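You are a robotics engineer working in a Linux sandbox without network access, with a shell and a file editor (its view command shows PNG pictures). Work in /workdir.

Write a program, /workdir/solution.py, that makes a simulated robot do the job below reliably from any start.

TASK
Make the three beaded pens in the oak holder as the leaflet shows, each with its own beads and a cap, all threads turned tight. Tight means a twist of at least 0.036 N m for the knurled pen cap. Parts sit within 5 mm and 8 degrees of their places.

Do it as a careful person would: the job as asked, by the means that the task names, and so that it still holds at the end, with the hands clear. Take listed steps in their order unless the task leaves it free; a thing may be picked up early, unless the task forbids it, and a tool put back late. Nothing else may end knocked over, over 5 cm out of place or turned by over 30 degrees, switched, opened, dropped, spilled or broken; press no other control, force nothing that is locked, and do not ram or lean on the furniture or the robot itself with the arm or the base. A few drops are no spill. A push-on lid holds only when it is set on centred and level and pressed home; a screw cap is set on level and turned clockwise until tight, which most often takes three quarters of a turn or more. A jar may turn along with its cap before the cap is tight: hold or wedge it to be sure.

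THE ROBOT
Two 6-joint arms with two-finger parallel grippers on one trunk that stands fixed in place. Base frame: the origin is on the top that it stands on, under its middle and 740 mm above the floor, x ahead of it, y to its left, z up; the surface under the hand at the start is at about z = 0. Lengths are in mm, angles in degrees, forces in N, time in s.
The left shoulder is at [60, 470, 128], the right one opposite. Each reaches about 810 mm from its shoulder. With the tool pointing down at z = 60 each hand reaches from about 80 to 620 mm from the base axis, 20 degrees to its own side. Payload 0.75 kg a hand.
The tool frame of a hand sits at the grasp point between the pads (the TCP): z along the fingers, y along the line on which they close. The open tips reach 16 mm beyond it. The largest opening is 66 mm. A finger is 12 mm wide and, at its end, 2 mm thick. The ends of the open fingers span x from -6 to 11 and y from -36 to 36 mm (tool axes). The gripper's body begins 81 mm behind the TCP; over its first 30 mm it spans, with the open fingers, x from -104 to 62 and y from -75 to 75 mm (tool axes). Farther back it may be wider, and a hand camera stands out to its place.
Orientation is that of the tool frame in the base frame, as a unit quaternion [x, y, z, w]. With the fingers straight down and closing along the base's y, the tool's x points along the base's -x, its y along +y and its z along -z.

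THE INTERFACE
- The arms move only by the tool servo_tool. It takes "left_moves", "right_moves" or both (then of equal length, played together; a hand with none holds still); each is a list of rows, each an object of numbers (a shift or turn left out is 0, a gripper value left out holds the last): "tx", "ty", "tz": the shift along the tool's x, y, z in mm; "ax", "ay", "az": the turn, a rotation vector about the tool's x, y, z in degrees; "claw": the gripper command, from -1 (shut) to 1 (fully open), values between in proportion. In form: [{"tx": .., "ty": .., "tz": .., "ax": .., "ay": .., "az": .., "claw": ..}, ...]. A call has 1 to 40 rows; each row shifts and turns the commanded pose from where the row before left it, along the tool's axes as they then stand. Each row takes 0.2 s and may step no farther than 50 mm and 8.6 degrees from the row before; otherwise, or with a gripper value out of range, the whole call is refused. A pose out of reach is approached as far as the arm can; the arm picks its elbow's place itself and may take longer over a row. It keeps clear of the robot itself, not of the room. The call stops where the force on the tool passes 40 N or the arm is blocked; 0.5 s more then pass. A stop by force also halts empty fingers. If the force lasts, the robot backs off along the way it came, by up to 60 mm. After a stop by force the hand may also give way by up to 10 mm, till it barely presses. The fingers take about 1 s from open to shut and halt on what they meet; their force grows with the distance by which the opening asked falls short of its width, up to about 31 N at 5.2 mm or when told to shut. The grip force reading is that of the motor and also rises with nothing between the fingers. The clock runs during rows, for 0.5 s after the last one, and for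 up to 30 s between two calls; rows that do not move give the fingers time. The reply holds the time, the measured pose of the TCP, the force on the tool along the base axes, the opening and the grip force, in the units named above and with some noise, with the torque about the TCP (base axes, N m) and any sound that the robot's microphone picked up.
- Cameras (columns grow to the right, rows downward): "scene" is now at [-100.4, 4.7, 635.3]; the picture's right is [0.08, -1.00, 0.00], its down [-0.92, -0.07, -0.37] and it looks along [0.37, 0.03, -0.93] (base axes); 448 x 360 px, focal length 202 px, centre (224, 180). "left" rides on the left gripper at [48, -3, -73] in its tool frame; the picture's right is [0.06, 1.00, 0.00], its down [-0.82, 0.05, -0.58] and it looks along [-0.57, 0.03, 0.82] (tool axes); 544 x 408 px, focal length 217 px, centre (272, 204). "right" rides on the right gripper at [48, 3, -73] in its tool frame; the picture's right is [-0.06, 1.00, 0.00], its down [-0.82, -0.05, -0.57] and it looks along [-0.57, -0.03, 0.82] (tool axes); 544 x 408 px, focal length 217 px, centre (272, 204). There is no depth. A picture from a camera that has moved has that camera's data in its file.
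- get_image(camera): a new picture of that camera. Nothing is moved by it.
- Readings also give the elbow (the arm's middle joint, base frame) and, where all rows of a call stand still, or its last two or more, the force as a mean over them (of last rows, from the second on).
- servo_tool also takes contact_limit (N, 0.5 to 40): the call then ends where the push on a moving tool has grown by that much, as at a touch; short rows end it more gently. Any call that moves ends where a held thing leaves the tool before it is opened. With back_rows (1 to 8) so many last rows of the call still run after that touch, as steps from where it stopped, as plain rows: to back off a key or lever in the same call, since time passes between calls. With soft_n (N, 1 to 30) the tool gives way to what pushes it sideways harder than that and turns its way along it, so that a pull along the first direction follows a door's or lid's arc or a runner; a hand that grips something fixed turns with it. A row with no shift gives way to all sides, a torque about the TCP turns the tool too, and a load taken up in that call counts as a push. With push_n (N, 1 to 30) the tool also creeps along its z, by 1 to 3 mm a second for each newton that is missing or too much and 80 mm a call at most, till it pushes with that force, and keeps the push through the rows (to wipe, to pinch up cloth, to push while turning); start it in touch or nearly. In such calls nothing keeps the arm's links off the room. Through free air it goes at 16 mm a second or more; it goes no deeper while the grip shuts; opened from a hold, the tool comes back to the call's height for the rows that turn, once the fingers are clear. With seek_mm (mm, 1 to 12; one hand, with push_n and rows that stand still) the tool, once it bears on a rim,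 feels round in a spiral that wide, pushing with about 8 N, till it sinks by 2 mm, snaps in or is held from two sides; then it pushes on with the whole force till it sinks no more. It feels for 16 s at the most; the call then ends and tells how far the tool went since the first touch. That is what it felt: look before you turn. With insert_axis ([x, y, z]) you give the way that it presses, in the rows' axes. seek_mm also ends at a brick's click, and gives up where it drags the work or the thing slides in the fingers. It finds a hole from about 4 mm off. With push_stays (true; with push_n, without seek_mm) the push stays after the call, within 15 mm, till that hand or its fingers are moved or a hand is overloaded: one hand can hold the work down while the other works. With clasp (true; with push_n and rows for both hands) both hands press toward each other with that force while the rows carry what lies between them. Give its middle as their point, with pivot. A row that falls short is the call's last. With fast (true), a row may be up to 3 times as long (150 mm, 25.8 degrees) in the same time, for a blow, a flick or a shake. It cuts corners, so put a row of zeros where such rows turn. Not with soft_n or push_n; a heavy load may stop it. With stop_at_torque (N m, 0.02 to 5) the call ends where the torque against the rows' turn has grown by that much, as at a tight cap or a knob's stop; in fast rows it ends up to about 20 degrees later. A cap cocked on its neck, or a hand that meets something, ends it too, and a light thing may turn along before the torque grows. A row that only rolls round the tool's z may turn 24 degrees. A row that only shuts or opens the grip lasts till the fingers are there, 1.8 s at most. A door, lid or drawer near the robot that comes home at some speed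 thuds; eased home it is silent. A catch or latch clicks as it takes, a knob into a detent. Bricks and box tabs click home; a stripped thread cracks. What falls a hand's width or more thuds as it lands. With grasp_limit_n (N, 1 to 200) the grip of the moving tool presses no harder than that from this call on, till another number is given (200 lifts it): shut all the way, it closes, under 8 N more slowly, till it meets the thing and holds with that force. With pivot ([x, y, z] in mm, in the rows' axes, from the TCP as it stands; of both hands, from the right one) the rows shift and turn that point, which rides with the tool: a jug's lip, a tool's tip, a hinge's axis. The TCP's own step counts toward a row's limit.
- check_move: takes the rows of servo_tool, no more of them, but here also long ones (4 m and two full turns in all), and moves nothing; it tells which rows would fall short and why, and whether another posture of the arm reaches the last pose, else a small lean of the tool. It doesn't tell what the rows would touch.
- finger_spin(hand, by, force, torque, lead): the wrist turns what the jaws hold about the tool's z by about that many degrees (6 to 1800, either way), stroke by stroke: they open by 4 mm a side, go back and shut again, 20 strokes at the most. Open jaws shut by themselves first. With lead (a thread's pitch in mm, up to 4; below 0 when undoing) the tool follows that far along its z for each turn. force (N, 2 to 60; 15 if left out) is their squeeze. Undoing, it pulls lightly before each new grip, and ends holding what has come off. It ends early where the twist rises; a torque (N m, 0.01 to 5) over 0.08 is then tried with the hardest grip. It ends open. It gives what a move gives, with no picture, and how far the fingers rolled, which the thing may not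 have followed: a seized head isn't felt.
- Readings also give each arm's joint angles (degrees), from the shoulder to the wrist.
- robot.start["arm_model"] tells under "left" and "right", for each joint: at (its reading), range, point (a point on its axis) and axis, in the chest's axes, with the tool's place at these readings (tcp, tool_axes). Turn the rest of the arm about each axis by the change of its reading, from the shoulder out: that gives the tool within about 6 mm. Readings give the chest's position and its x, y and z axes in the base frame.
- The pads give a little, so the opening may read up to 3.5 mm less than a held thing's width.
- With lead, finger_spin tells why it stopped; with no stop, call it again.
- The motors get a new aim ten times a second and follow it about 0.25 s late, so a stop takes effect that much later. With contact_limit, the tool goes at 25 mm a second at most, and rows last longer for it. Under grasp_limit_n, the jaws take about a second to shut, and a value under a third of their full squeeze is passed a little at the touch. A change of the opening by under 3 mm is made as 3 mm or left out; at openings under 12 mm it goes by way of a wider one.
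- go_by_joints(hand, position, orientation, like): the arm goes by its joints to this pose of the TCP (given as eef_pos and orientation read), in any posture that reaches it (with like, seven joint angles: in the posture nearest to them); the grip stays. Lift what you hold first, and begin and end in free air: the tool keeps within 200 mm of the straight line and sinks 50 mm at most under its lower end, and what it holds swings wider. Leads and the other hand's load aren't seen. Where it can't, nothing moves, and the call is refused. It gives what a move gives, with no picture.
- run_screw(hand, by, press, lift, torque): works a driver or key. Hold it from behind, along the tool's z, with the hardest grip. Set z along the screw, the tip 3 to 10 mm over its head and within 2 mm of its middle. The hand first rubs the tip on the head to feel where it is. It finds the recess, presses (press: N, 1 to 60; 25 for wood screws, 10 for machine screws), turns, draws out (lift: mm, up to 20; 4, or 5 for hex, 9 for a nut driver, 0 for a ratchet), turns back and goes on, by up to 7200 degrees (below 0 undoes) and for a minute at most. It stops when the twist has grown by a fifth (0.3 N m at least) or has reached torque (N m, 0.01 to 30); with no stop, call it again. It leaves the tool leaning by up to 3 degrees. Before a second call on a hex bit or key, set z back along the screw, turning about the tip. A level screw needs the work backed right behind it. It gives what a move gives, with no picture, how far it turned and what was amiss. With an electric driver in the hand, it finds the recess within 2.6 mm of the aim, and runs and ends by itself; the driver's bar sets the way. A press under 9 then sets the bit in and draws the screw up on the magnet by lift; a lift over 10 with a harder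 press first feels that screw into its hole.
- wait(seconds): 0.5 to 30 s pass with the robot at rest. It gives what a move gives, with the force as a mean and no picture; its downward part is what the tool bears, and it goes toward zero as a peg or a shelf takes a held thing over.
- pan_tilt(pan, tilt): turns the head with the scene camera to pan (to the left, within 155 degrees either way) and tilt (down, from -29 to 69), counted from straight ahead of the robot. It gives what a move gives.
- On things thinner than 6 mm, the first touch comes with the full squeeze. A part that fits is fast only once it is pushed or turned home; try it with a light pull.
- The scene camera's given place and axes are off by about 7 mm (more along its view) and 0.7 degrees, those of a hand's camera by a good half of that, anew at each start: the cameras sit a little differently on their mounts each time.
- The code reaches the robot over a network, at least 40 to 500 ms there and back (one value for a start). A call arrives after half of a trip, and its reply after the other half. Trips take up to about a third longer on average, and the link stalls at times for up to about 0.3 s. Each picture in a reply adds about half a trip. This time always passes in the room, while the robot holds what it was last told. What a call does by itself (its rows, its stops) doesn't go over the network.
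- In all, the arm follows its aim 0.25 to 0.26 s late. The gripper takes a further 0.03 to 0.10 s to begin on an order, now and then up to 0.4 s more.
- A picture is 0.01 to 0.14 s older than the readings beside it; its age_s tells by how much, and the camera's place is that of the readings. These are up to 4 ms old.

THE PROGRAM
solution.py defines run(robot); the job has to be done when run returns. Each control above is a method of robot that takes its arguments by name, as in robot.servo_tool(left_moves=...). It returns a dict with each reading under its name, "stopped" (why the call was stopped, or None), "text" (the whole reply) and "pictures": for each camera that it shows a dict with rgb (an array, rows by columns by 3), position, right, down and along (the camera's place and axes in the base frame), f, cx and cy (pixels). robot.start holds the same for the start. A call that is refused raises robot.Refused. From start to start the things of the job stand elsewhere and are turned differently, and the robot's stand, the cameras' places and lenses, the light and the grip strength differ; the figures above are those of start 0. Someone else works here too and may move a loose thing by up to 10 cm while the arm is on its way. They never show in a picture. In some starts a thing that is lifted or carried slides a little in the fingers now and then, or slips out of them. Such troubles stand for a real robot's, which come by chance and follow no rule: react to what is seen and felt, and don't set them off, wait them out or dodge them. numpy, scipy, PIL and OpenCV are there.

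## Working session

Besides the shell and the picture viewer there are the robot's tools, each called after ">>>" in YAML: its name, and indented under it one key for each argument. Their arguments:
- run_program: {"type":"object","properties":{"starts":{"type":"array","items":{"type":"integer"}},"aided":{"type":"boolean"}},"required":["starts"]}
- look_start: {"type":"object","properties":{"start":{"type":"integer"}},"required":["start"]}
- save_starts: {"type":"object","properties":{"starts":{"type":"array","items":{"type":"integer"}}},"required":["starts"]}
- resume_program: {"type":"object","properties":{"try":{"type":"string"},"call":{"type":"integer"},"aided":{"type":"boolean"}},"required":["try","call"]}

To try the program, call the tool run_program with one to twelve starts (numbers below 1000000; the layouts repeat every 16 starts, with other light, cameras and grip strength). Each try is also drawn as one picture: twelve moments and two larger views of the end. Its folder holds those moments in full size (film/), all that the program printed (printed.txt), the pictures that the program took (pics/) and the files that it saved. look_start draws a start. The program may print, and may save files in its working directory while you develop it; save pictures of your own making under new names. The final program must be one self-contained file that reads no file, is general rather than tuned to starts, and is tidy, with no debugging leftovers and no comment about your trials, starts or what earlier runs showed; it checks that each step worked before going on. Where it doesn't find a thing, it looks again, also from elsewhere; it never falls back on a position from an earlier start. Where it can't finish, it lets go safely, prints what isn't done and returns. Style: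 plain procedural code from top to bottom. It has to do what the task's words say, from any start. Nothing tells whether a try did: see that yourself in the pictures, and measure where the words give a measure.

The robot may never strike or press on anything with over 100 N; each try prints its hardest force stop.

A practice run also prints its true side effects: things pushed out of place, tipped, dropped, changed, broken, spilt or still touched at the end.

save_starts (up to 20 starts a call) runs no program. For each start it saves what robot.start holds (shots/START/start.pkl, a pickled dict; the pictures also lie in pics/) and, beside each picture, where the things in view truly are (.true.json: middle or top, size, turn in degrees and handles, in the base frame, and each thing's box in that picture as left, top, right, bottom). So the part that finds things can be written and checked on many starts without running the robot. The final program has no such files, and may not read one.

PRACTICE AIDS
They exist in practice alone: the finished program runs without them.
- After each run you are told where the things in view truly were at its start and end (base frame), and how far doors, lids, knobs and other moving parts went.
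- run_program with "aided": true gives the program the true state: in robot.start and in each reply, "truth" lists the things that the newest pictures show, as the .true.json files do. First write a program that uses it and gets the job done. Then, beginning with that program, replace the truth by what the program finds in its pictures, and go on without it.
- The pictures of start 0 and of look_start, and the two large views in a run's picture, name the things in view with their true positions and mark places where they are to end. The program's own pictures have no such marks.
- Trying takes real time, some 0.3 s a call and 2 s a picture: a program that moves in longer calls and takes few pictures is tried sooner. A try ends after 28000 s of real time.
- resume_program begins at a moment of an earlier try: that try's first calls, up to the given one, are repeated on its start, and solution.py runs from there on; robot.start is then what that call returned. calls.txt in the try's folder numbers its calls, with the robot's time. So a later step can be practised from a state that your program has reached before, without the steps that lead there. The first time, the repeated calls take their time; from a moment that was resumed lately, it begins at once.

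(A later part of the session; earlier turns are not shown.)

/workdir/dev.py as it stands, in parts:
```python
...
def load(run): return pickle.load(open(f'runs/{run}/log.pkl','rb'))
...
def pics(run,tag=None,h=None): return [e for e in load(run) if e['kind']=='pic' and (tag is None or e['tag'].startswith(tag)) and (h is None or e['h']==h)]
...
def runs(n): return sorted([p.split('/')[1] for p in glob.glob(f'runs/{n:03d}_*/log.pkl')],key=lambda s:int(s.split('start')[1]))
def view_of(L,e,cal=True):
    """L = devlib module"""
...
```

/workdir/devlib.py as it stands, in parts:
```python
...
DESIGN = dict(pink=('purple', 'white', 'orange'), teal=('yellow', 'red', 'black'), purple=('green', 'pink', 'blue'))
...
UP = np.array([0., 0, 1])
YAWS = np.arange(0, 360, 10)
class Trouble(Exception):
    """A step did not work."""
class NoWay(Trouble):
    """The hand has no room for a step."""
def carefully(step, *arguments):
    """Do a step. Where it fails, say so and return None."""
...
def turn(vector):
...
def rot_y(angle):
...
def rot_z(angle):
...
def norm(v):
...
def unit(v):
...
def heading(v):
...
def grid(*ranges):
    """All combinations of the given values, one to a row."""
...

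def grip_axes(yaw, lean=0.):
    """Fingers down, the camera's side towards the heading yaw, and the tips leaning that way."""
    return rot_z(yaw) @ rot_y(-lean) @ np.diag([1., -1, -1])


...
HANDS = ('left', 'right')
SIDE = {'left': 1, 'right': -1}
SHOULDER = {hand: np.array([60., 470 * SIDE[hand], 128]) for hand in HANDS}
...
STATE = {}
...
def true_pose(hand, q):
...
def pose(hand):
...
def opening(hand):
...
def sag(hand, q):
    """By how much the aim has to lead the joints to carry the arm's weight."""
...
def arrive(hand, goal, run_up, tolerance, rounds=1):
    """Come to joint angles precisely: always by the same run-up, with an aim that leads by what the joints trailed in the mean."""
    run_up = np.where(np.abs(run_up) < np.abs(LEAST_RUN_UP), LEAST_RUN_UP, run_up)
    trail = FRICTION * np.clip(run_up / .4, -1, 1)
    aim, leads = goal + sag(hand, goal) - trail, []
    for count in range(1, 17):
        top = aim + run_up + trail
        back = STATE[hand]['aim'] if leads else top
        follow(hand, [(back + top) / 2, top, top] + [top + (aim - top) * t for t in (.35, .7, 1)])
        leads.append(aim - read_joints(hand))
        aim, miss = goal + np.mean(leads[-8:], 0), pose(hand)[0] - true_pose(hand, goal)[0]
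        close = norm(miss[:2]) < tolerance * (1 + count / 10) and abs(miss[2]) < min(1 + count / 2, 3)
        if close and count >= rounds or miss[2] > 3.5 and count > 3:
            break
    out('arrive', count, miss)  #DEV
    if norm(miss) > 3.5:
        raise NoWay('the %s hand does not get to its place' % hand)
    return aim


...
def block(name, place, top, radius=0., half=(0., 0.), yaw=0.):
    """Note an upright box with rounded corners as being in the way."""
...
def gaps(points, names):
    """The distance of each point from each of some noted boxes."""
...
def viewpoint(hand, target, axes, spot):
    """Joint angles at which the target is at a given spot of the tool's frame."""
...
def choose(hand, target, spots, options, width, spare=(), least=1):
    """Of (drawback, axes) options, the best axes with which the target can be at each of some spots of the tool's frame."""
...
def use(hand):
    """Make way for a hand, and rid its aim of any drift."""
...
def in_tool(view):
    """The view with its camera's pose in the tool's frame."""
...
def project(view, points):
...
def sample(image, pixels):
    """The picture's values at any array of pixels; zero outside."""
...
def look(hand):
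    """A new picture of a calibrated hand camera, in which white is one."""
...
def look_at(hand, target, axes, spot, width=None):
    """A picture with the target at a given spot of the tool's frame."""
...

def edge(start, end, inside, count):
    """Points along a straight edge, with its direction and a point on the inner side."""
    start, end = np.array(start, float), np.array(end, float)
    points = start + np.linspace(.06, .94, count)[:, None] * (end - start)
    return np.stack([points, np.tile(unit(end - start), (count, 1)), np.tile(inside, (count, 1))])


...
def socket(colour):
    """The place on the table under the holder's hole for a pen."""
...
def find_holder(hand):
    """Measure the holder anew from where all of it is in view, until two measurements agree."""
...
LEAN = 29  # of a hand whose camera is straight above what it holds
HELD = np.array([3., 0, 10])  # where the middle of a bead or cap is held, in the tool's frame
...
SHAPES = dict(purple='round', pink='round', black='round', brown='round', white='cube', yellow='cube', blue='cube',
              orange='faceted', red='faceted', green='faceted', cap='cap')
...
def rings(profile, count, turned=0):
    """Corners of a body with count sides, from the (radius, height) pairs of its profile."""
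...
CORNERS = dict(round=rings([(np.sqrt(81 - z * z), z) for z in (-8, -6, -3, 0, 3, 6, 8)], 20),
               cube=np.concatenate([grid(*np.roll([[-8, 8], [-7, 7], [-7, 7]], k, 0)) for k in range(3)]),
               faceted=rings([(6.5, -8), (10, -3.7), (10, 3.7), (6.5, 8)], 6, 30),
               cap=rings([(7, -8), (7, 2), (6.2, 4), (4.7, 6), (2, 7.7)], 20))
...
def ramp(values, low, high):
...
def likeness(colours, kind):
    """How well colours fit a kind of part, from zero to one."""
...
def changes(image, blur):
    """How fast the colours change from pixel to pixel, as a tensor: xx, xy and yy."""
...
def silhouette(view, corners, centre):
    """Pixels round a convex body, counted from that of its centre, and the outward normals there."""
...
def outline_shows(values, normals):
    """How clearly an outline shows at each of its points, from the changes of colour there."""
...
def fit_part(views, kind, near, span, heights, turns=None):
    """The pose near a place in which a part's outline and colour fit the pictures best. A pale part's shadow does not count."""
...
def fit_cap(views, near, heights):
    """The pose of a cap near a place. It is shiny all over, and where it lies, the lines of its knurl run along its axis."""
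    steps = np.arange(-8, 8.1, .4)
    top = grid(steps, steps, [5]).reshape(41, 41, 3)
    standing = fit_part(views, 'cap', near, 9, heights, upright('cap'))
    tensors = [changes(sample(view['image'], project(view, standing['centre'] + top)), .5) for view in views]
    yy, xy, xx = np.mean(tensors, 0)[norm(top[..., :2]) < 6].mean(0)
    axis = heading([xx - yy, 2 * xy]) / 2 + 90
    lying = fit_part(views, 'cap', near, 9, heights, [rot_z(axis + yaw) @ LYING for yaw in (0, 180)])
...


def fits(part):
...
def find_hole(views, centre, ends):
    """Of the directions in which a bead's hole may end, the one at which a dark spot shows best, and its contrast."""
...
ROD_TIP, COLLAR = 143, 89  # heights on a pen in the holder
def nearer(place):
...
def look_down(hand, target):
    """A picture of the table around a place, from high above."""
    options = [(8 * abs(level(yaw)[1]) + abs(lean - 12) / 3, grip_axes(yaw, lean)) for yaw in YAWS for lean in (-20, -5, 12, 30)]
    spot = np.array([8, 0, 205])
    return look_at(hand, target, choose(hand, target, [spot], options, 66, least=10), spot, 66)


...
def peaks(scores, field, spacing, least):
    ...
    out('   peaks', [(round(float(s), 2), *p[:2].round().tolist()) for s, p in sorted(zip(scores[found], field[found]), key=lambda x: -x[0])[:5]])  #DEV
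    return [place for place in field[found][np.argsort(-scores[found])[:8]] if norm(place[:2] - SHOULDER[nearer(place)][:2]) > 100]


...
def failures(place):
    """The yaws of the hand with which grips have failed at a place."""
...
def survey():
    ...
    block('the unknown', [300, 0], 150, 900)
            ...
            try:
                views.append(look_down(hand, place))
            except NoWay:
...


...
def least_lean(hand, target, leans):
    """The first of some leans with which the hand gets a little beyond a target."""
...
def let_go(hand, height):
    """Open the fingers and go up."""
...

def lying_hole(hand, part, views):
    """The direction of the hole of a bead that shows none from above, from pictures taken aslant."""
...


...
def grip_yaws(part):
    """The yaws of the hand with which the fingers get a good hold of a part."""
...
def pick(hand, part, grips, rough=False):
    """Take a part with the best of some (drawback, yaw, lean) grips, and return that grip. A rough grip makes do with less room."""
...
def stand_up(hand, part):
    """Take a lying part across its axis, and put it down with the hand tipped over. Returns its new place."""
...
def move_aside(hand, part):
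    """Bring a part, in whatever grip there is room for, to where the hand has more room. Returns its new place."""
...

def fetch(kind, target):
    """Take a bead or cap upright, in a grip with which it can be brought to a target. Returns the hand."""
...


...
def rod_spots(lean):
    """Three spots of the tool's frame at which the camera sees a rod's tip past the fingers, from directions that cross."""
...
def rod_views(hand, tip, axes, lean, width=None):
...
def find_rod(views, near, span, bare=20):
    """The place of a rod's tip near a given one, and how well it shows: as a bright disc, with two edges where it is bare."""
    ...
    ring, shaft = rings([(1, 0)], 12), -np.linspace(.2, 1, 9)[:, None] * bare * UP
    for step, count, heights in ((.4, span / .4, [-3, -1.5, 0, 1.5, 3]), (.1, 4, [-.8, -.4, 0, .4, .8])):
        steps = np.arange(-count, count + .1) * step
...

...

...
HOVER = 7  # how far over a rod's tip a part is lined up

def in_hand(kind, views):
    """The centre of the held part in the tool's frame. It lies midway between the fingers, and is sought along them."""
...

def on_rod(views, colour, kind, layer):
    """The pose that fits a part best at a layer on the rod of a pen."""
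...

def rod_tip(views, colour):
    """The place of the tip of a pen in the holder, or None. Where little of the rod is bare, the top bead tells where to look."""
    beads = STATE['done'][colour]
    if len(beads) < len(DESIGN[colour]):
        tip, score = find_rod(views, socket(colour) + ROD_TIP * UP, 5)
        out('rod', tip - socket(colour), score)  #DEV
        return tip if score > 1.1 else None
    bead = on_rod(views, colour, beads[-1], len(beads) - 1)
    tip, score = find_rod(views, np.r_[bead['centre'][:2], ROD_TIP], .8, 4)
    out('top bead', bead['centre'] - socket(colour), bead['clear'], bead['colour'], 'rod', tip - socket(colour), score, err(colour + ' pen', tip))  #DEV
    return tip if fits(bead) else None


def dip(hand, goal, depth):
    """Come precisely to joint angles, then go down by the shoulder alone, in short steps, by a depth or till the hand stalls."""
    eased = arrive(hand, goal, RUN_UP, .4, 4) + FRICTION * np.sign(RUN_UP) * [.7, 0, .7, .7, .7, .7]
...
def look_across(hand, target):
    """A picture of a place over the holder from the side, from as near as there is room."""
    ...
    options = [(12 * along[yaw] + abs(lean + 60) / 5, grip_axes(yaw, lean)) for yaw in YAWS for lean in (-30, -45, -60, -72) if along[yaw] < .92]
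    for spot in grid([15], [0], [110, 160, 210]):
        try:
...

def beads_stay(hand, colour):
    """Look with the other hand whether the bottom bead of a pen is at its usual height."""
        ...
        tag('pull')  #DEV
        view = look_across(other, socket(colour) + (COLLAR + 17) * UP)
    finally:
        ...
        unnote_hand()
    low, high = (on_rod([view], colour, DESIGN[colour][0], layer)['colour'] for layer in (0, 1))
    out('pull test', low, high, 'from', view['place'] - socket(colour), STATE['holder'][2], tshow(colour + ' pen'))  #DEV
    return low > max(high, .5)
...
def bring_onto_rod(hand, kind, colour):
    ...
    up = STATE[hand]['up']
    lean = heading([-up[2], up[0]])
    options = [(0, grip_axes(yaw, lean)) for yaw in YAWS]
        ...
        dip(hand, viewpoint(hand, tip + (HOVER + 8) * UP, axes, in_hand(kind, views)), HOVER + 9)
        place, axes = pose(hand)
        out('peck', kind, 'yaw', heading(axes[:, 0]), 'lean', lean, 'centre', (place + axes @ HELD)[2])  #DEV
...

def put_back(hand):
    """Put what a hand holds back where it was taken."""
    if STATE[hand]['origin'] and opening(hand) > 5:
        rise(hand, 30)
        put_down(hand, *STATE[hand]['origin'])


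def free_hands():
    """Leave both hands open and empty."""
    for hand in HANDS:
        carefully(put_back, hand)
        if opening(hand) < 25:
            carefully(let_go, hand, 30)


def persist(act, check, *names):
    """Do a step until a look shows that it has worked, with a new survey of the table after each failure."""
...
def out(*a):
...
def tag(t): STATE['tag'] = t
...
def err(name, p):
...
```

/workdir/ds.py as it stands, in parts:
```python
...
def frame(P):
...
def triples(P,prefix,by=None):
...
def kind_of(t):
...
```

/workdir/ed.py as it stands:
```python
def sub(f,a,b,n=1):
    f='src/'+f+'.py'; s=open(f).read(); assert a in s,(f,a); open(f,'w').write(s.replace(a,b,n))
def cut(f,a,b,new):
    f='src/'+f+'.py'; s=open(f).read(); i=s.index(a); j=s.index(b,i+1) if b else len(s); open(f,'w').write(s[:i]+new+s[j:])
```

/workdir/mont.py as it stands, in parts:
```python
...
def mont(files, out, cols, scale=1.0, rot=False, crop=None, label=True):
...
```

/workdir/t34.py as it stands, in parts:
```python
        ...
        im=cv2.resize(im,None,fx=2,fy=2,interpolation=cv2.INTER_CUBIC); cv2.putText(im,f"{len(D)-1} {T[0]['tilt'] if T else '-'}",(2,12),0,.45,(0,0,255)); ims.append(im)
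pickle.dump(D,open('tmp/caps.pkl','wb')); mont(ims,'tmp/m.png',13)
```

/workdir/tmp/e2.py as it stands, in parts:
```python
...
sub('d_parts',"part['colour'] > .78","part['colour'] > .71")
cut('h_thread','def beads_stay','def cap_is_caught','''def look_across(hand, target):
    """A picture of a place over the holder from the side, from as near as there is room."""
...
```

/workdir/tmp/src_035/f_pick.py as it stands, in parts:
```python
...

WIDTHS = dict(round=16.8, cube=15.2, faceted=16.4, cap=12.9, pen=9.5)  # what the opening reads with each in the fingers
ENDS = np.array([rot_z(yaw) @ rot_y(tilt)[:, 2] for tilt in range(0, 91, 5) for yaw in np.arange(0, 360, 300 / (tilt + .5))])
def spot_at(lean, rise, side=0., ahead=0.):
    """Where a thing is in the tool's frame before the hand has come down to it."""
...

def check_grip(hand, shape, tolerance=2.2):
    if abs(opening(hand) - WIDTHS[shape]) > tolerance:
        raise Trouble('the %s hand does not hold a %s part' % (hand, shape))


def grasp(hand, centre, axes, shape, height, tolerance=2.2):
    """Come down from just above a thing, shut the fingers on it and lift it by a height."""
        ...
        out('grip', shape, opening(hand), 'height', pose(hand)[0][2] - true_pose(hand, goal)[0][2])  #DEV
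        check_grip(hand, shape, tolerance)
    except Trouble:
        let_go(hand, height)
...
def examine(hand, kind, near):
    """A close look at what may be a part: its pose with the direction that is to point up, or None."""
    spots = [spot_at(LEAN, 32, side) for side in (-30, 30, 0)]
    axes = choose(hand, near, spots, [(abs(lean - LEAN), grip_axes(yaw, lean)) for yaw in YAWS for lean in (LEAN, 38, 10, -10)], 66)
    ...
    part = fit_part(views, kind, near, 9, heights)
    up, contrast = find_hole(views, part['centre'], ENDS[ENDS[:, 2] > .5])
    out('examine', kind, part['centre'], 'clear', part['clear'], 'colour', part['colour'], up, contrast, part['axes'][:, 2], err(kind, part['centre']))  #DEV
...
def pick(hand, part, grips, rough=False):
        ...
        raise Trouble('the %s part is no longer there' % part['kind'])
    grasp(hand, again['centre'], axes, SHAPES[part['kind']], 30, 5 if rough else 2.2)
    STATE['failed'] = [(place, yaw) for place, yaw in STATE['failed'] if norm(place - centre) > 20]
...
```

```bash
cd /workdir; grep -h "look at pen" runs/03[35]*/out.txt | python3 -c "
import sys,re,numpy as np
Z=[[float(x) for x in re.search(r'\[([^\]]*)\]',l).group(1).split()] for l in sys.stdin]; print(np.percentile(np.array(Z),[0,5,50,95,100],axis=0))"
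cat > t39.py <<'E'
from ds import *
ims=[];D=[]
for run in runs(30)+runs(33)+runs(35):
    P=pics(run); mine,d=frame(P); seen=set()
    for tri in triples(P,'rod '):
        i,e=tri[2]; _,colour,kind=e['tag'].split()
        if L.SHAPES[kind]!='round': continue
        t=[t for t in e['truth'] if kind_of(t)==kind]
        if not t: continue
        tilt=min(t[0]['tilt'],180-t[0]['tilt'])
        if (kind,tilt//4) in seen: continue
        seen.add((kind,tilt//4))
        views=[view_of(L,x) for _,x in tri]; c=L.in_hand(kind,views)
        D.append(dict(run=run,i=i,kind=kind,tilt=tilt,c=c,arm=e['arm'],h=e['h'],views=[dict(v,image=v['image'].astype(np.float16),free=v['free'].astype(np.uint8)) for v in views]))
        v=L.in_tool(views[1]); m=L.project(v,c).round().astype(int); im=np.clip(v['image'][m[1]-27:m[1]+28,m[0]-27:m[0]+28,::-1],0,1)**.7*255
        im=cv2.resize(im.astype(np.uint8),None,fx=2,fy=2,interpolation=cv2.INTER_CUBIC); cv2.putText(im,f"{len(D)-1} t{tilt}",(2,12),0,.45,(0,255,255)); ims.append(im)
pickle.dump(D,open('tmp/round.pkl','wb')); mont(ims,'tmp/m.png',14)
E
python t39.py
```

```text
[[ -2.8   -4.2  147.2 ]
 [ -1.34  -3.02 147.32]
 [  0.5    0.8  149.5 ]
 [  3.57   4.18 151.  ]
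 [  5.3    5.7  152.1 ]]
```

View /workdir/tmp/m.png

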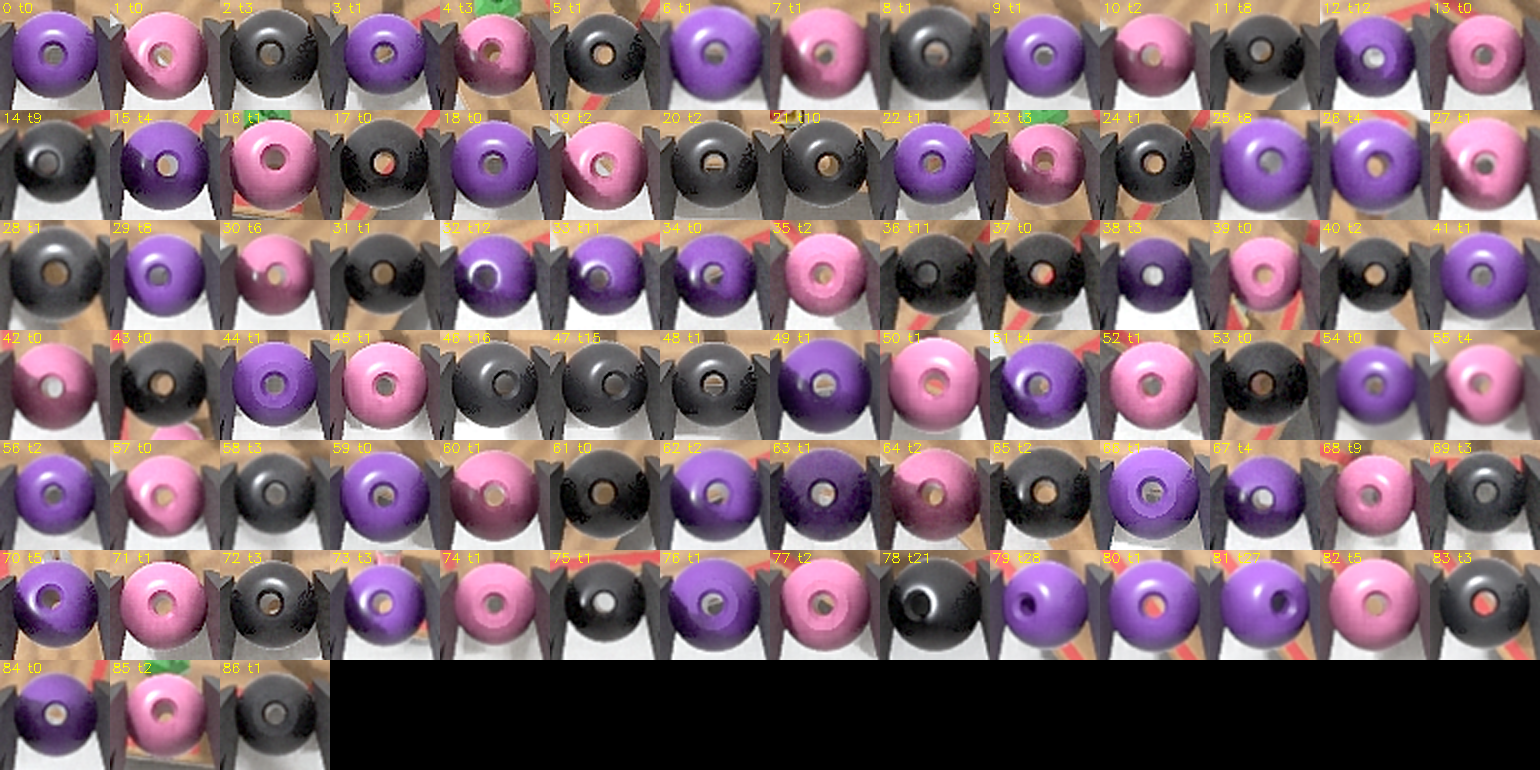

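```bash
cd /workdir; cat > t40.py <<'E'
from ds import *
D=pickle.load(open('tmp/round.pkl','rb'))
ring=L.rings([(1,0)],16); frame=L.grip_axes(0,29)
rolls=np.arange(-42,43,2.)
res={}
for n,d in enumerate(D):
    STATE[d['h']]=d['arm']
    V=[L.in_tool(dict(v,image=v['image'].astype(np.float32))) for v in d['views']]
    im=np.mean([v['image'] for v in V],0); v=V[0]
    for blur in (.7,):
      T=np.mean([L.changes(v['image'],blur) for v in V],0); T2=L.changes(im,blur)
      for nm,TT in (('each',T),('mean',T2)):
       for rad in (2.2,2.5,2.8):
        for q in ('mean','low'):
          S=[]
          for roll in rolls:
            best=[]
            for ahead in (-1.2,-.6,0,.6,1.2):
              F=L.turn([roll,0,0]).T@frame
              top=d['c']+np.array([ahead,0,7.6])@F
              px=L.project(v,top+rad*ring@F); nrm=L.unit(px-L.project(v,top))
              s=L.outline_shows(L.sample(TT,px),nrm)
              best.append(s.mean() if q=='mean' else np.sort(s)[:10].mean())
            S.append(max(best))
          res.setdefault((blur,nm,rad,q),[]).append((d['tilt'],rolls[np.argmax(S)],max(S),n))
for k,v in res.items():
    v=np.array(v); e=np.abs(v[:,1])-v[:,0]
    print(k,np.percentile(np.abs(e),[50,90,100]),'bad',[(int(x[3]),int(x[0]),int(x[1])) for x in v[np.abs(e)>5]],'score min %.2f'%v[:,2].min())
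E
time python t40.py
```

```text
(0.7, 'each', 2.2, 'mean') [ 1.  3. 12.] bad [(11, 8, -2), (12, 12, 0), (36, 11, -2), (79, 28, -22)] score min 0.96
(0.7, 'each', 2.2, 'low') [ 1.  3. 12.] bad [(11, 8, -2), (12, 12, 0), (36, 11, -2), (79, 28, -22)] score min 0.82
(0.7, 'each', 2.5, 'mean') [ 1.  4. 12.] bad [(12, 12, 0)] score min 0.95
(0.7, 'each', 2.5, 'low') [ 1.  4. 12.] bad [(12, 12, 0)] score min 0.79
(0.7, 'each', 2.8, 'mean') [ 2.  6. 10.] bad [(7, 1, -10), (11, 8, -2), (12, 12, 2), (14, 9, -2), (27, 1, -10), (32, 12, -20), (33, 11, -18), (36, 11, -4), (46, 16, 22), (47, 15, 22)] score min 0.82
(0.7, 'each', 2.8, 'low') [ 2.   5.4 10. ] bad [(7, 1, -8), (11, 8, -2), (12, 12, 2), (14, 9, -2), (32, 12, -20), (33, 11, -18), (36, 11, -4), (46, 16, 22), (47, 15, 22)] score min 0.67
(0.7, 'mean', 2.2, 'mean') [ 1.  4. 12.] bad [(12, 12, 0), (36, 11, -2), (79, 28, -22)] score min 0.89
(0.7, 'mean', 2.2, 'low') [ 1.  4. 12.] bad [(12, 12, 0), (36, 11, 0), (79, 28, -22)] score min 0.70
(0.7, 'mean', 2.5, 'mean') [ 1.  4. 12.] bad [(12, 12, 0), (36, 11, 0)] score min 0.86
(0.7, 'mean', 2.5, 'low') [ 1.  4. 12.] bad [(12, 12, 0), (33, 11, -18)] score min 0.69
(0.7, 'mean', 2.8, 'mean') [ 2.   5.4 13. ] bad [(7, 1, -14), (11, 8, -2), (12, 12, 0), (14, 9, -2), (27, 1, -10), (32, 12, -20), (33, 11, -18), (46, 16, 22), (47, 15, 22)] score min 0.76
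(0.7, 'mean', 2.8, 'low') [ 2.   5.4 12. ] bad [(7, 1, -10), (11, 8, -2), (12, 12, 0), (14, 9, -2), (27, 1, -10), (32, 12, -20), (33, 11, -18), (46, 16, 22), (47, 15, 22)] score min 0.62
real	0m18.766s
user	0m18.353s
sys	0m0.476s
```

```bash
cd /workdir; python - <<'E'
from ed import *
# arrive
sub('a_arm',"aim, leads = goal + sag(hand, goal) - trail, []","aim, leads, held_up = goal + sag(hand, goal) - trail, [], 0")
sub('a_arm',"""        aim, miss = goal + np.mean(leads[-8:], 0), pose(hand)[0] - true_pose(hand, goal)[0]
""","""        aim, miss = goal + np.median(leads[-8:], 0), pose(hand)[0] - true_pose(hand, goal)[0]
        held_up = held_up + 1 if miss[2] > 3.5 else 0
""")
sub('a_arm',"if close and count >= rounds or miss[2] > 3.5 and count > 3:","if close and count >= rounds or held_up > 4:")
sub('a_arm',"by what the joints trailed in the mean.","by what the joints mostly trailed.")
# views
sub('c_see','''def edge(start''','''def look_around(hand, target, choices, options, width, least=1):
    """Pictures with the target at each of some spots of the tool's frame: at the first choice of spots for which there is room."""
    for spots in choices:
        try:
            axes = choose(hand, target, spots, options, width, least=least)
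        except NoWay:
            continue
        return [look_at(hand, target, axes, spot, width) for spot in spots]
    raise NoWay('the %s hand gets no view of %s' % (hand, np.round(target)))


def edge(start''')
sub('d_parts','''It is shiny all over, and where it lies, the lines of its knurl run along its axis."""''','''It glitters, unlike flat things, and where it lies, the lines of its knurl run along its axis."""''')
sub('e_survey','''    spot = np.array([8, 0, 205])
    return look_at(hand, target, choose(hand, target, [spot], options, 66, least=10), spot, 66)
''','''    return look_around(hand, target, [grid([8], [0], [205])], options, 66, least=10)
''')
sub('e_survey',"views.append(look_down(hand, place))","views += look_down(hand, place)")
sub('e_survey','''    return [place for place in field[found][np.argsort(-scores[found])[:8]] if norm(place[:2] - SHOULDER[nearer(place)][:2]) > 100]
''','''    places = field[found][np.argsort(-scores[found])]
    taken = [name for name in STATE['blocks'] if name[0] != 'part' and name.startswith(('clutter', 'left foot', 'right foot'))]
    return list(places[gaps(places, taken).min(1) > -8][:8])
''')
# picking
sub('f_pick',"WIDTHS = dict(round=16.8, cube=15.2, faceted=16.4, cap=12.9, pen=9.5)  # what the opening reads with each in the fingers",
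 "WIDTHS = dict(round=(14.5, 19), cube=(13, 17.5), faceted=(14, 21), cap=(11, 14.4), pen=(7.3, 11.7), rough=(9, 24))  # readings of the opening")
sub('f_pick',"""def check_grip(hand, shape, tolerance=2.2):
    if abs(opening(hand) - WIDTHS[shape]) > tolerance:
        raise Trouble('the %s hand does not hold a %s part' % (hand, shape))""","""def check_grip(hand, shape):
    if not WIDTHS[shape][0] < opening(hand) < WIDTHS[shape][1]:
        raise Trouble('the %s hand has no proper hold of its part' % hand)""")
sub('f_pick',"def grasp(hand, centre, axes, shape, height, tolerance=2.2):","def grasp(hand, centre, axes, shape, height):")
sub('f_pick',"""        check_grip(hand, shape, tolerance)
    except""","""        check_grip(hand, shape)
    except""")
sub('f_pick',"    check_grip(hand, shape, tolerance)\n","    check_grip(hand, shape)\n")
sub('f_pick',"SHAPES[part['kind']], 30, 5 if rough else 2.2)","'rough' if rough else SHAPES[part['kind']], 30)")
cut('f_pick',"    spots = [spot_at(LEAN, 32, side) for side in (-30, 30, 0)]","    up, contrast = find_hole(views, part['centre'], ENDS[ENDS[:, 2] > .5])",
"""    choices = [[spot_at(LEAN, height, side) for side in (-apart, apart, 0)] for height, apart in ((32, 30), (32, 12), (75, 12))]
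    options = [(abs(lean - LEAN), grip_axes(yaw, lean)) for yaw in YAWS for lean in (LEAN, 38, 10, -10)]
    tag('top ' + kind)  #DEV
    views, heights = look_around(hand, near, choices, options, 66), near[2] + np.array([-4, 0, 4])
    part = fit_cap(views, near, heights) if kind == 'cap' else fit_part(views, kind, near, 9, heights)
""")
E
grep -n "def cut" -A8 ed.py; sed -n '/^def examine/,/^def crowding/p' src/f_pick.py
```

```text
3:def cut(f,a,b,new):
4-    f='src/'+f+'.py'; s=open(f).read(); i=s.index(a); j=s.index(b,i+1) if b else len(s); open(f,'w').write(s[:i]+new+s[j:])
def examine(hand, kind, near):
    """A close look at what may be a part: its pose with the direction that is to point up, or None."""
    choices = [[spot_at(LEAN, height, side) for side in (-apart, apart, 0)] for height, apart in ((32, 30), (32, 12), (75, 12))]
    options = [(abs(lean - LEAN), grip_axes(yaw, lean)) for yaw in YAWS for lean in (LEAN, 38, 10, -10)]
    tag('top ' + kind)  #DEV
    views, heights = look_around(hand, near, choices, options, 66), near[2] + np.array([-4, 0, 4])
    part = fit_cap(views, near, heights) if kind == 'cap' else fit_part(views, kind, near, 9, heights)
    up, contrast = find_hole(views, part['centre'], ENDS[ENDS[:, 2] > .5])
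    out('examine', kind, part['centre'], 'clear', part['clear'], 'colour', part['colour'], up, contrast, part['axes'][:, 2], err(kind, part['centre']))  #DEV
    if not fits(part) or kind in LOOK_ALIKE and fit_part(views, LOOK_ALIKE[kind], near, 9, heights)['score'] > part['score'] + .05:
        return None
    turns = [part['axes']]
    if kind == 'cap':
        up = part['axes'][:, 2]
    elif contrast > .3 and up[2] > (.94 if SHAPES[kind] == 'round' else .8):
        up, turns = UP, upright(kind)
    elif contrast < .3:
        tag('side ' + kind)  #DEV
        part, up, contrast = lying_hole(hand, part, views)
        turns = [part['axes']]
        out('lying', part['centre'], part['clear'], up, contrast, err(kind, part['centre']))  #DEV
        if contrast < .15 and kind not in HUES and part['clear'] < .8:
            return None
    height, name = floor(part['centre'])
    out('   on', name, part['centre'][2] - height - 8)  #DEV
    return dict(fit_part(views, kind, part['centre'], 2, [height + 8], turns), up=up, floor=name, view=views[-1],
                sure=kind == 'cap' or contrast > .15)


def crowding(part, yaw):
```

```bash
cd /workdir; python - <<'E'
from ed import *
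sub('e_survey',"[name for name in STATE['blocks'] if name[0] != 'part' and name.startswith(('clutter', 'left foot', 'right foot'))]","[name for name in STATE['blocks'] if 'clutter' in name or 'foot' in name]")
cut('f_pick',"def fetch(kind, target):",None,'''def take_upright(hand, part, lean):
    """Take a part if it stands and there is room for that. Else put it so that it can be taken. Returns its last place."""
    if part['sure'] and len(failures(part['centre'])) < 2:
        try:
            if part['up'][2] < .99:
                return stand_up(hand, part)
            pick(hand, part, [(0, yaw, lean) for yaw in grip_yaws(part)])
            return part['centre']
        except NoWay as trouble:
            out('no way:', trouble)  #DEV
            if STATE[hand]['origin']:
                raise
    return move_aside(hand, part)


def fetch(kind, target):
    """Take a bead or cap upright, in a grip with which it can be brought to a target. Returns the hand."""
    while STATE['parts'][kind]:
        near = STATE['parts'][kind].pop(0)
        hand = use(nearer(near))
        for attempt in range(8):
            part = carefully(examine, hand, kind, near)
            if part is None:
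                break
            place = carefully(take_upright, hand, part, least_lean(hand, target, (LEAN, 36, 42)))
            if place is None:
                put_back(hand)
            elif STATE[hand]['origin']:
                return hand
            else:
                near = place
    raise Trouble('no %s part was found' % kind)

''')
sub('f_pick','''def lying_hole(''','''def put_back(hand):
    """Put what a hand holds back where it was taken, and leave the hand open."""
    if STATE[hand]['origin'] and opening(hand) > 5:
        carefully(rise, hand, 30)
        carefully(put_down, hand, *STATE[hand]['origin'])
    if STATE[hand]['origin'] or opening(hand) < 25:
        let_go(hand, 30)


def lying_hole(''')
cut('j_run',"def put_back(hand):","def persist(",'''def free_hands():
    for hand in HANDS:
        carefully(put_back, hand)


''')
cut('h_thread',"def in_hand(kind, views):","def on_rod(",'''def in_hand(kind, views, lean):
    """The centre of the held part in the tool's frame. It lies midway between the fingers, and is sought along them."""
    corners = CORNERS[SHAPES[kind]] @ rot_z(90) @ grip_axes(0, lean)
    centres = HELD + np.arange(-7, 7.1, .1)[:, None] * grip_axes(0, lean)[0]
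    scores = np.zeros(len(centres))
    for view in map(in_tool, views):
        image, (rim, normals) = view['image'], silhouette(view, corners, HELD)
        like = 2 * ramp(np.ptp(image, axis=2) / (image.max(2) + .2), .3, .15) if kind == 'cap' else likeness(image, kind)
        middles = project(view, centres)[:, None]
        values = sample(np.dstack([changes(image, .9), view['free']]), middles + rim)
        shows = outline_shows(values, normals) + sample(like, middles + .8 * rim) - sample(like, middles + 1.2 * rim)
        scores += (shows * values[..., 3]).sum(1) / np.maximum(values[..., 3].sum(1), 20)
    out('   in hand', scores.argmax() / 10 - 7, scores.max() / 3)  #DEV
    return centres[scores.argmax()]


def roll_in_hand(views, centre, lean):
    """The roll of the hand that sets a round bead upright, which the fingers may have turned as they shut. The hole's rim shows it."""
    tensor, found = np.mean([changes(view['image'], .7) for view in views], 0), []
    for roll, ahead in grid(np.arange(-42, 43, 2), np.linspace(-1.2, 1.2, 5)):
        rim = project(in_tool(views[0]), centre + (rings([(2.5, 7.6)], 16) + [ahead, 0, 0]) @ grip_axes(0, lean, roll))
        found.append((outline_shows(sample(tensor, rim), unit(rim - rim.mean(0))).mean(), roll))
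    out('   roll', *max(found))  #DEV
    return max(found)[1]


''')
sub('a_arm','''def grip_axes(yaw, lean=0.):
    """Fingers down, the camera's side towards the heading yaw, and the tips leaning that way."""
    return rot_z(yaw) @ rot_y(-lean) @ np.diag([1., -1, -1])''','''def rot_x(angle):
    return rot_z(-90) @ rot_y(angle) @ rot_z(90)


def grip_axes(yaw, lean=0., roll=0.):
    """Fingers down, the camera's side towards the heading yaw, the tips leaning that way, and all that rolled to the side."""
    return rot_z(yaw) @ rot_x(roll) @ rot_y(-lean) @ np.diag([1., -1, -1])''')
cut('h_thread',"def rod_tip(","def dip(",'''def rod_tip(views, colour):
    """The place of the tip of a pen in the holder, or None. The top bead, if there is one, tells closely where to look."""
    beads = STATE['done'][colour]
    if not beads:
        tip, score = find_rod(views, socket(colour) + ROD_TIP * UP, 5)
        out('rod', tip - socket(colour), score)  #DEV
        return tip if score > 1.1 else None
    bead = on_rod(views, colour, beads[-1], len(beads) - 1)
    span, bare = (1.6, 20) if len(beads) < len(DESIGN[colour]) else (.8, 4)
    tip, score = find_rod(views, np.r_[bead['centre'][:2], ROD_TIP], span, bare)
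    out('top bead', bead['centre'] - socket(colour), bead['clear'], bead['colour'], 'rod', tip - socket(colour), score, err(colour + ' pen', tip))  #DEV
    return tip if fits(bead) else None


''')
sub('g_pens',"[-3, -1.5, 0, 1.5, 3]","[-3, -1.5, 0, 1]")
cut('h_thread',"    for spot in grid([15], [0], [110, 160, 210]):","def beads_stay(","""    return look_around(hand, target, grid([15], [0], [110, 160, 210])[:, None], options, 32, least=8)


""")
sub('h_thread',"view = look_across(","views = look_across(")
sub('h_thread',"on_rod([view], colour","on_rod(views, colour")
sub('h_thread',"'from', view['place']","'from', views[0]['place']")
cut('h_thread',"    lean = heading([-up[2], up[0]])","        place, axes = pose(hand)",'''    lean, roll = heading([-up[2], up[0]]), 0
    for attempt in range(7):
        tip, options = socket(colour) + ROD_TIP * UP, [(0, grip_axes(yaw, lean, roll)) for yaw in YAWS]
        axes = choose(hand, tip, [spot_at(lean, -5), spot_at(lean, 30, 0, -10)] + rod_spots(lean), options, 32, [colour + ' pen'])
        tag('rod %s %s' % (colour, kind))  #DEV
        views = rod_views(hand, tip, axes, lean)
        check_grip(hand, SHAPES[kind])
        tip, centre = rod_tip(views, colour), in_hand(kind, views, lean)
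        needed = roll_in_hand(views, centre, lean) if SHAPES[kind] == 'round' else 0
        if tip is None:
            find_holder(hand)
        if tip is None or abs(needed - roll) > 7:
            roll = needed
            continue
        dip(hand, viewpoint(hand, tip + (HOVER + 8) * UP, axes, centre), HOVER + 9)
''')
E
python build.py dev exp.py; python - <<'E'
from ds import *
print(L.rot_x(20)-L.turn([20,0,0]))
D=pickle.load(open('tmp/round.pkl','rb'))
for n in (0,14,46,78,79,81):
    d=D[n]; STATE[d['h']]=d['arm']
    V=[dict(v,image=v['image'].astype(np.float32),free=v['free'].astype(np.float32)) for v in d['views']]
    c=L.in_hand(d['kind'],V,29); print(n,d['tilt'],c-d['c'],L.roll_in_hand(V,c,29))
E
cat mock.py
```

```text
[[ 0.  0.  0.]
 [ 0.  0. -0.]
 [-0.  0.  0.]]
0 0 [-0. -0.  0.] -2.0
14 9 [ 0.  0. -0.] 10.0
46 16 [-0. -0.  0.] -20.0
78 21 [ 0.  0. -0.] 26.0
79 28 [ 0. -0. -0.] 28.0
81 27 [ 0.  0. -0.] -26.0
"""kinematic stand-in for catching slips of the pen: calibration is skipped"""
import pickle, numpy as np, importlib, sys
from scipy.spatial.transform import Rotation as Ro
from tab import things
class Robot:
    def __init__(s,L,n):
        s.L=L; s.start=pickle.load(open(f'shots/{n}/start.pkl','rb')); s.r=dict(s.start); s.T=things(n); s.P={}
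        for h in L.HANDS: s.P[h]=[np.array(s.r[h+'_eef_pos']),Ro.from_quat(s.r[h+'_orientation']).as_matrix()]
    def read(s,h):
        L=s.L; a=L.inverse(h,*s.P[h]); a=a-np.array([0,-.2,-.4,0,-.2,0])+[0,np.sin(np.radians(a[1]+11)),0,0,0,0]
        s.q[h]=np.clip(s.q.get(h,a),a-L.FRICTION,a+L.FRICTION); return L.forward(h,s.q[h])
    q={}
    def rep(s):
        for h in s.L.HANDS:
            p,R=s.read(h); s.r[h+'_eef_pos']=p; s.r[h+'_orientation']=Ro.from_matrix(R).as_quat()
        return dict(s.r,text='time_s')
    def go_by_joints(s,hand,position,orientation,like=None): s.P[hand]=[np.array(position),Ro.from_quat(orientation).as_matrix()]; return s.rep()
    def pan_tilt(s,**k): return s.rep()
    n=0
    def wait(s,**k):
        s.n+=1; n=len(list(s.L.STATE['strokes'].values())[-1]); s.r['left_torque']=s.r['right_torque']=[0,0,.1+.15*(sum(a for a,t in list(s.L.STATE['strokes'].values())[-1])>1000)]; return s.rep()
    class Refused(Exception): pass
    def servo_tool(s,**k):
        S=list(s.L.STATE['strokes'].values()); s.r['left_torque']=s.r['right_torque']=[0,0,.1+.15*(bool(S) and sum(a for a,t in S[-1])>1000)]
        for h in s.L.HANDS:
            for w in k.get(h+'_moves',[]):
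                t=np.array([w['tx'],w['ty'],w['tz']]); a=np.array([w['ax'],w['ay'],w['az']]); assert np.linalg.norm(t)<=50 and (np.linalg.norm(a)<=8.6 or np.abs(np.r_[t,a[:2]]).max()<1e-5),w
                s.P[h]=[s.P[h][0]+s.P[h][1]@t,s.P[h][1]@s.L.turn(a)]; s.r['time_s']+=.2; s.read(h)
                if 'claw' in w: s.r[h+'_opening']=33*(w['claw']+1)
        return s.rep()
    def get_image(s,camera):
        p=dict(s.start['pictures'][camera])
        if camera!='scene':
            P,R=s.read(camera); m=s.L.MOUNT[camera]; A=R@m[1]; p.update(position=P+R@m[0],right=A[:,0],down=A[:,1],along=A[:,2])
        return dict(pictures={camera:p},truth=s.T)
import os
SHOW=os.environ.get('SHOW','tight,TROUBLE').split(',')
def go(n):
    import solution as L; importlib.reload(L); r=Robot(L,n); H=[t for t in r.T if 'holder' in t['name']][0]
    def adjust(views,holder):
        for h in L.HANDS: L.STATE[h].update(white=np.float32([200,200,200]),spread=np.zeros(3))
        return np.array([*H['centre'][:2],H['yaw']]),.4,100
    def T(kind): return [t for t in r.T if (t['name'].startswith(kind) and t['name'].endswith('bead')) or (kind=='cap' and t['name'].endswith('cap'))]
    pens={t['name'].split()[0]:np.array([*t['centre'][:2],0.]) for t in r.T if t['name'].endswith('pen blank')}
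    for k,c in enumerate(L.DESIGN): pens.setdefault(c,np.array([380.,200+60*k,0]))
    def barrel_shows(views,c,places): return np.exp(-L.norm(places[:,:2]-pens[c][:2])/20)
    def note_parts(views):
        L.STATE['parts']={k:[np.array(t['centre'],float) for t in T(k)] or [np.array([300.,-250,16])] for k in L.SHAPES}
        L.STATE['parts']['cap']=[np.array(t['centre'],float) for t in T('cap')]+[np.array([250.,250+40*k,16]) for k in range(3)]
        L.STATE['felt']=np.c_[L.FIELD[::4,::4].reshape(-1,3),np.ones(116*240)]
        for k,P in L.STATE['parts'].items():
            for p in P[:3]: L.note_part(p)
    def examine(hand,kind,near,orig=L.examine):
        part=orig(hand,kind,near); t=[t for t in T(kind) if L.norm(t['centre']-near)<3]
        if t:
            t=t[0]; part['axes']=L.rot_z(t['yaw'])
            if t['tilt'] not in (0,180) and not t.get('up'):
                t['up']=1; part['up']=L.rot_z(t['yaw']-90*(kind!='cap'))@L.rot_y(min(t['tilt'],180-t['tilt']))[:,2]; kind=='cap' or L.lying_hole(hand,part,[])
        return part
    L.barrel_shows=barrel_shows; L.note_parts=note_parts; L.examine=examine; L.fit_holder=lambda v,h:(L.STATE['holder'],60); L.spot_holder=lambda v,n,s,y:(np.array([*H['centre'][:2],H['yaw']]),1)
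    L.fit_part=lambda views,kind,near,*a:dict(kind=kind,centre=np.r_[near[:2],np.mean(a[1])],axes=np.eye(3) if len(a)<3 or not a[2] else a[2][0],clear=1,colour=1,score=1); L.find_hole=lambda *a:(L.UP,.5); L.find_rod=lambda v,n,*a:(n,2)
    L.check_grip=lambda *a:0; L.likeness=lambda im,k:np.ones(im.shape[:2],np.float32); L.log_pic=lambda *a:0; L.mine=lambda p:p; L.crowding=lambda *a:0
    def note_board(hand,views):
        B=[t for t in r.T if t['name']==('pen blank board' if hand=='left' else 'bead board')]
        if B: L.block(hand+' board',B[0]['centre'],8,0,L.BOARD,B[0]['yaw']+90)
    L.note_board=note_board; L.in_hand=lambda *a:L.HELD
    L.adjust=adjust; L.save=lambda:0; L.out=lambda *a:print(*a) if str(a[0]).startswith(tuple(SHOW)) else 0
    L.run(r); print(n,'time',round(r.r['time_s']),{k:len(v) for k,v in L.STATE['done'].items()}); return L
if __name__=='__main__':
    for n in sys.argv[1:]: go(int(n))
```

```bash
cd /workdir; cat > t41.py <<'E'
import devlib as L, numpy as np, sys
from devlib import *
L.out=lambda *a:0
hand=sys.argv[1]
for h in HANDS: STATE[h]=dict(zero=np.zeros(6),shift=np.zeros(3),load=np.zeros((0,3)))
STATE.update(blocks={},chance=np.random.default_rng(0)); L.read_joints=lambda h:np.array([10,0,90,0,90,0.])
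block('head pole', [0, 0], 700, 65)
for h in HANDS: block(h+' shoulder',SHOULDER[h],190,114); block(h+' foot',SHOULDER[h],190,104)
def ok(c,spots,options,w,spare=()):
    try: choose(hand,c,spots,options,w,spare); return True
    except NoWay: return False
ys=np.arange(0,600,30); print('    ',*['%3d'%y for y in ys])
for x in np.r_[560:440:-30,400,300,230:-20:-25]:
    row=[]
    for y in ys:
        c=np.array([x,y*SIDE[hand],8.])
        if norm(c[:2]-SHOULDER[hand][:2])<112 or norm(c[:2])<65: row.append('  #'); continue
        O=[(0,grip_axes(yaw,lean)) for yaw in YAWS for lean in (LEAN,38,10,-10)]
        e=next((str(k) for k,(height,apart) in enumerate(((32,30),(32,12),(75,12))) if ok(c,[spot_at(LEAN,height,s) for s in (-apart,apart,0)],O,66)),'-')
        S=[HELD,HELD+[-8,0,25]]
        p='d' if ok(c,S,[(0,grip_axes(y,29)) for y in YAWS],32) else 'r' if ok(c,S,[(0,grip_axes(y,l)) for y in np.arange(0,360,7.5) for l in (38,29,10,-10,-30)],32,[hand+' shoulder']) else '-'
        row.append(' '+e+p)
    print('%4d'%x,*row)
E
time python t41.py right
```

```text
       0  30  60  90 120 150 180 210 240 270 300 330 360 390 420 450 480 510 540 570
 560  0d  0d  0d  0d  0d  0d  0d  0d  0d  0d  0d  0d  0d  0d  0d  0d  0d  0d  1d  2d
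 530  0d  0d  0d  0d  0d  0d  0d  0d  0d  0d  0d  0d  0d  0d  0d  0d  0d  0d  1d  2d
 500  0d  0d  0d  0d  0d  0d  0d  0d  0d  0d  0d  0d  0d  0d  0d  0d  0d  0d  1d  2d
 470  0d  0d  0d  0d  0d  0d  0d  0d  0d  0d  0d  0d  0d  0d  0d  0d  0d  0d  1d  2d
 400  0d  0d  0d  0d  0d  0d  0d  0d  0d  0d  0d  0d  0d  0d  0d  0d  0d  0d  0d  0d
 300  0d  0d  0d  0d  0d  0d  0d  0d  0d  0d  0d  0d  0d  0d  0d  0d  0d  0d  0d  0d
 230  0d  0d  0d  0d  0d  0d  0d  0d  0d  0d  0d  0d  0d  0d  0d  0d  0d  0d  1d  -d
 205  0d  0d  0d  0d  0d  0d  0d  0d  0d  0d  0d  0d  0d  0d  0d  0d  0d  1d  2d  -r
 180  0d  0d  0d  0d  0d  0d  0d  0d  0d  0d  0d  0d  0d  0d  0d  0r  0r  2r  -r  --
 155  0d  0d  0d  0d  0d  0d  0d  0d  0d  0d  0d  0d  0d  0r   #   #   #   #  --  --
 130  0d  0d  0d  0d  0d  0d  0d  0d  0d  0d  0d  0d  0d   #   #   #   #   #   #  --
 105  0d  0d  0d  0d  0d  0d  0d  0d  0d  0d  0d  0d  0r   #   #   #   #   #   #   #
  80  0d  0d  0d  0d  0d  0d  0d  0d  0d  0d  0d  0d   #   #   #   #   #   #   #   #
  55   #   #  0d  0d  0d  0d  0d  0d  0d  0d  0d  0d   #   #   #   #   #   #   #   #
  30   #   #  1-  0d  0d  0d  0d  0d  0d  0d  0d  0d  2r   #   #   #   #   #   #   #
   5   #   #   #  0d  0d  0d  0d  0d  0d  0d  0d  0d  0r   #   #   #   #   #   #  --
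real	0m24.552s
user	0m24.604s
sys	0m0.076s
```

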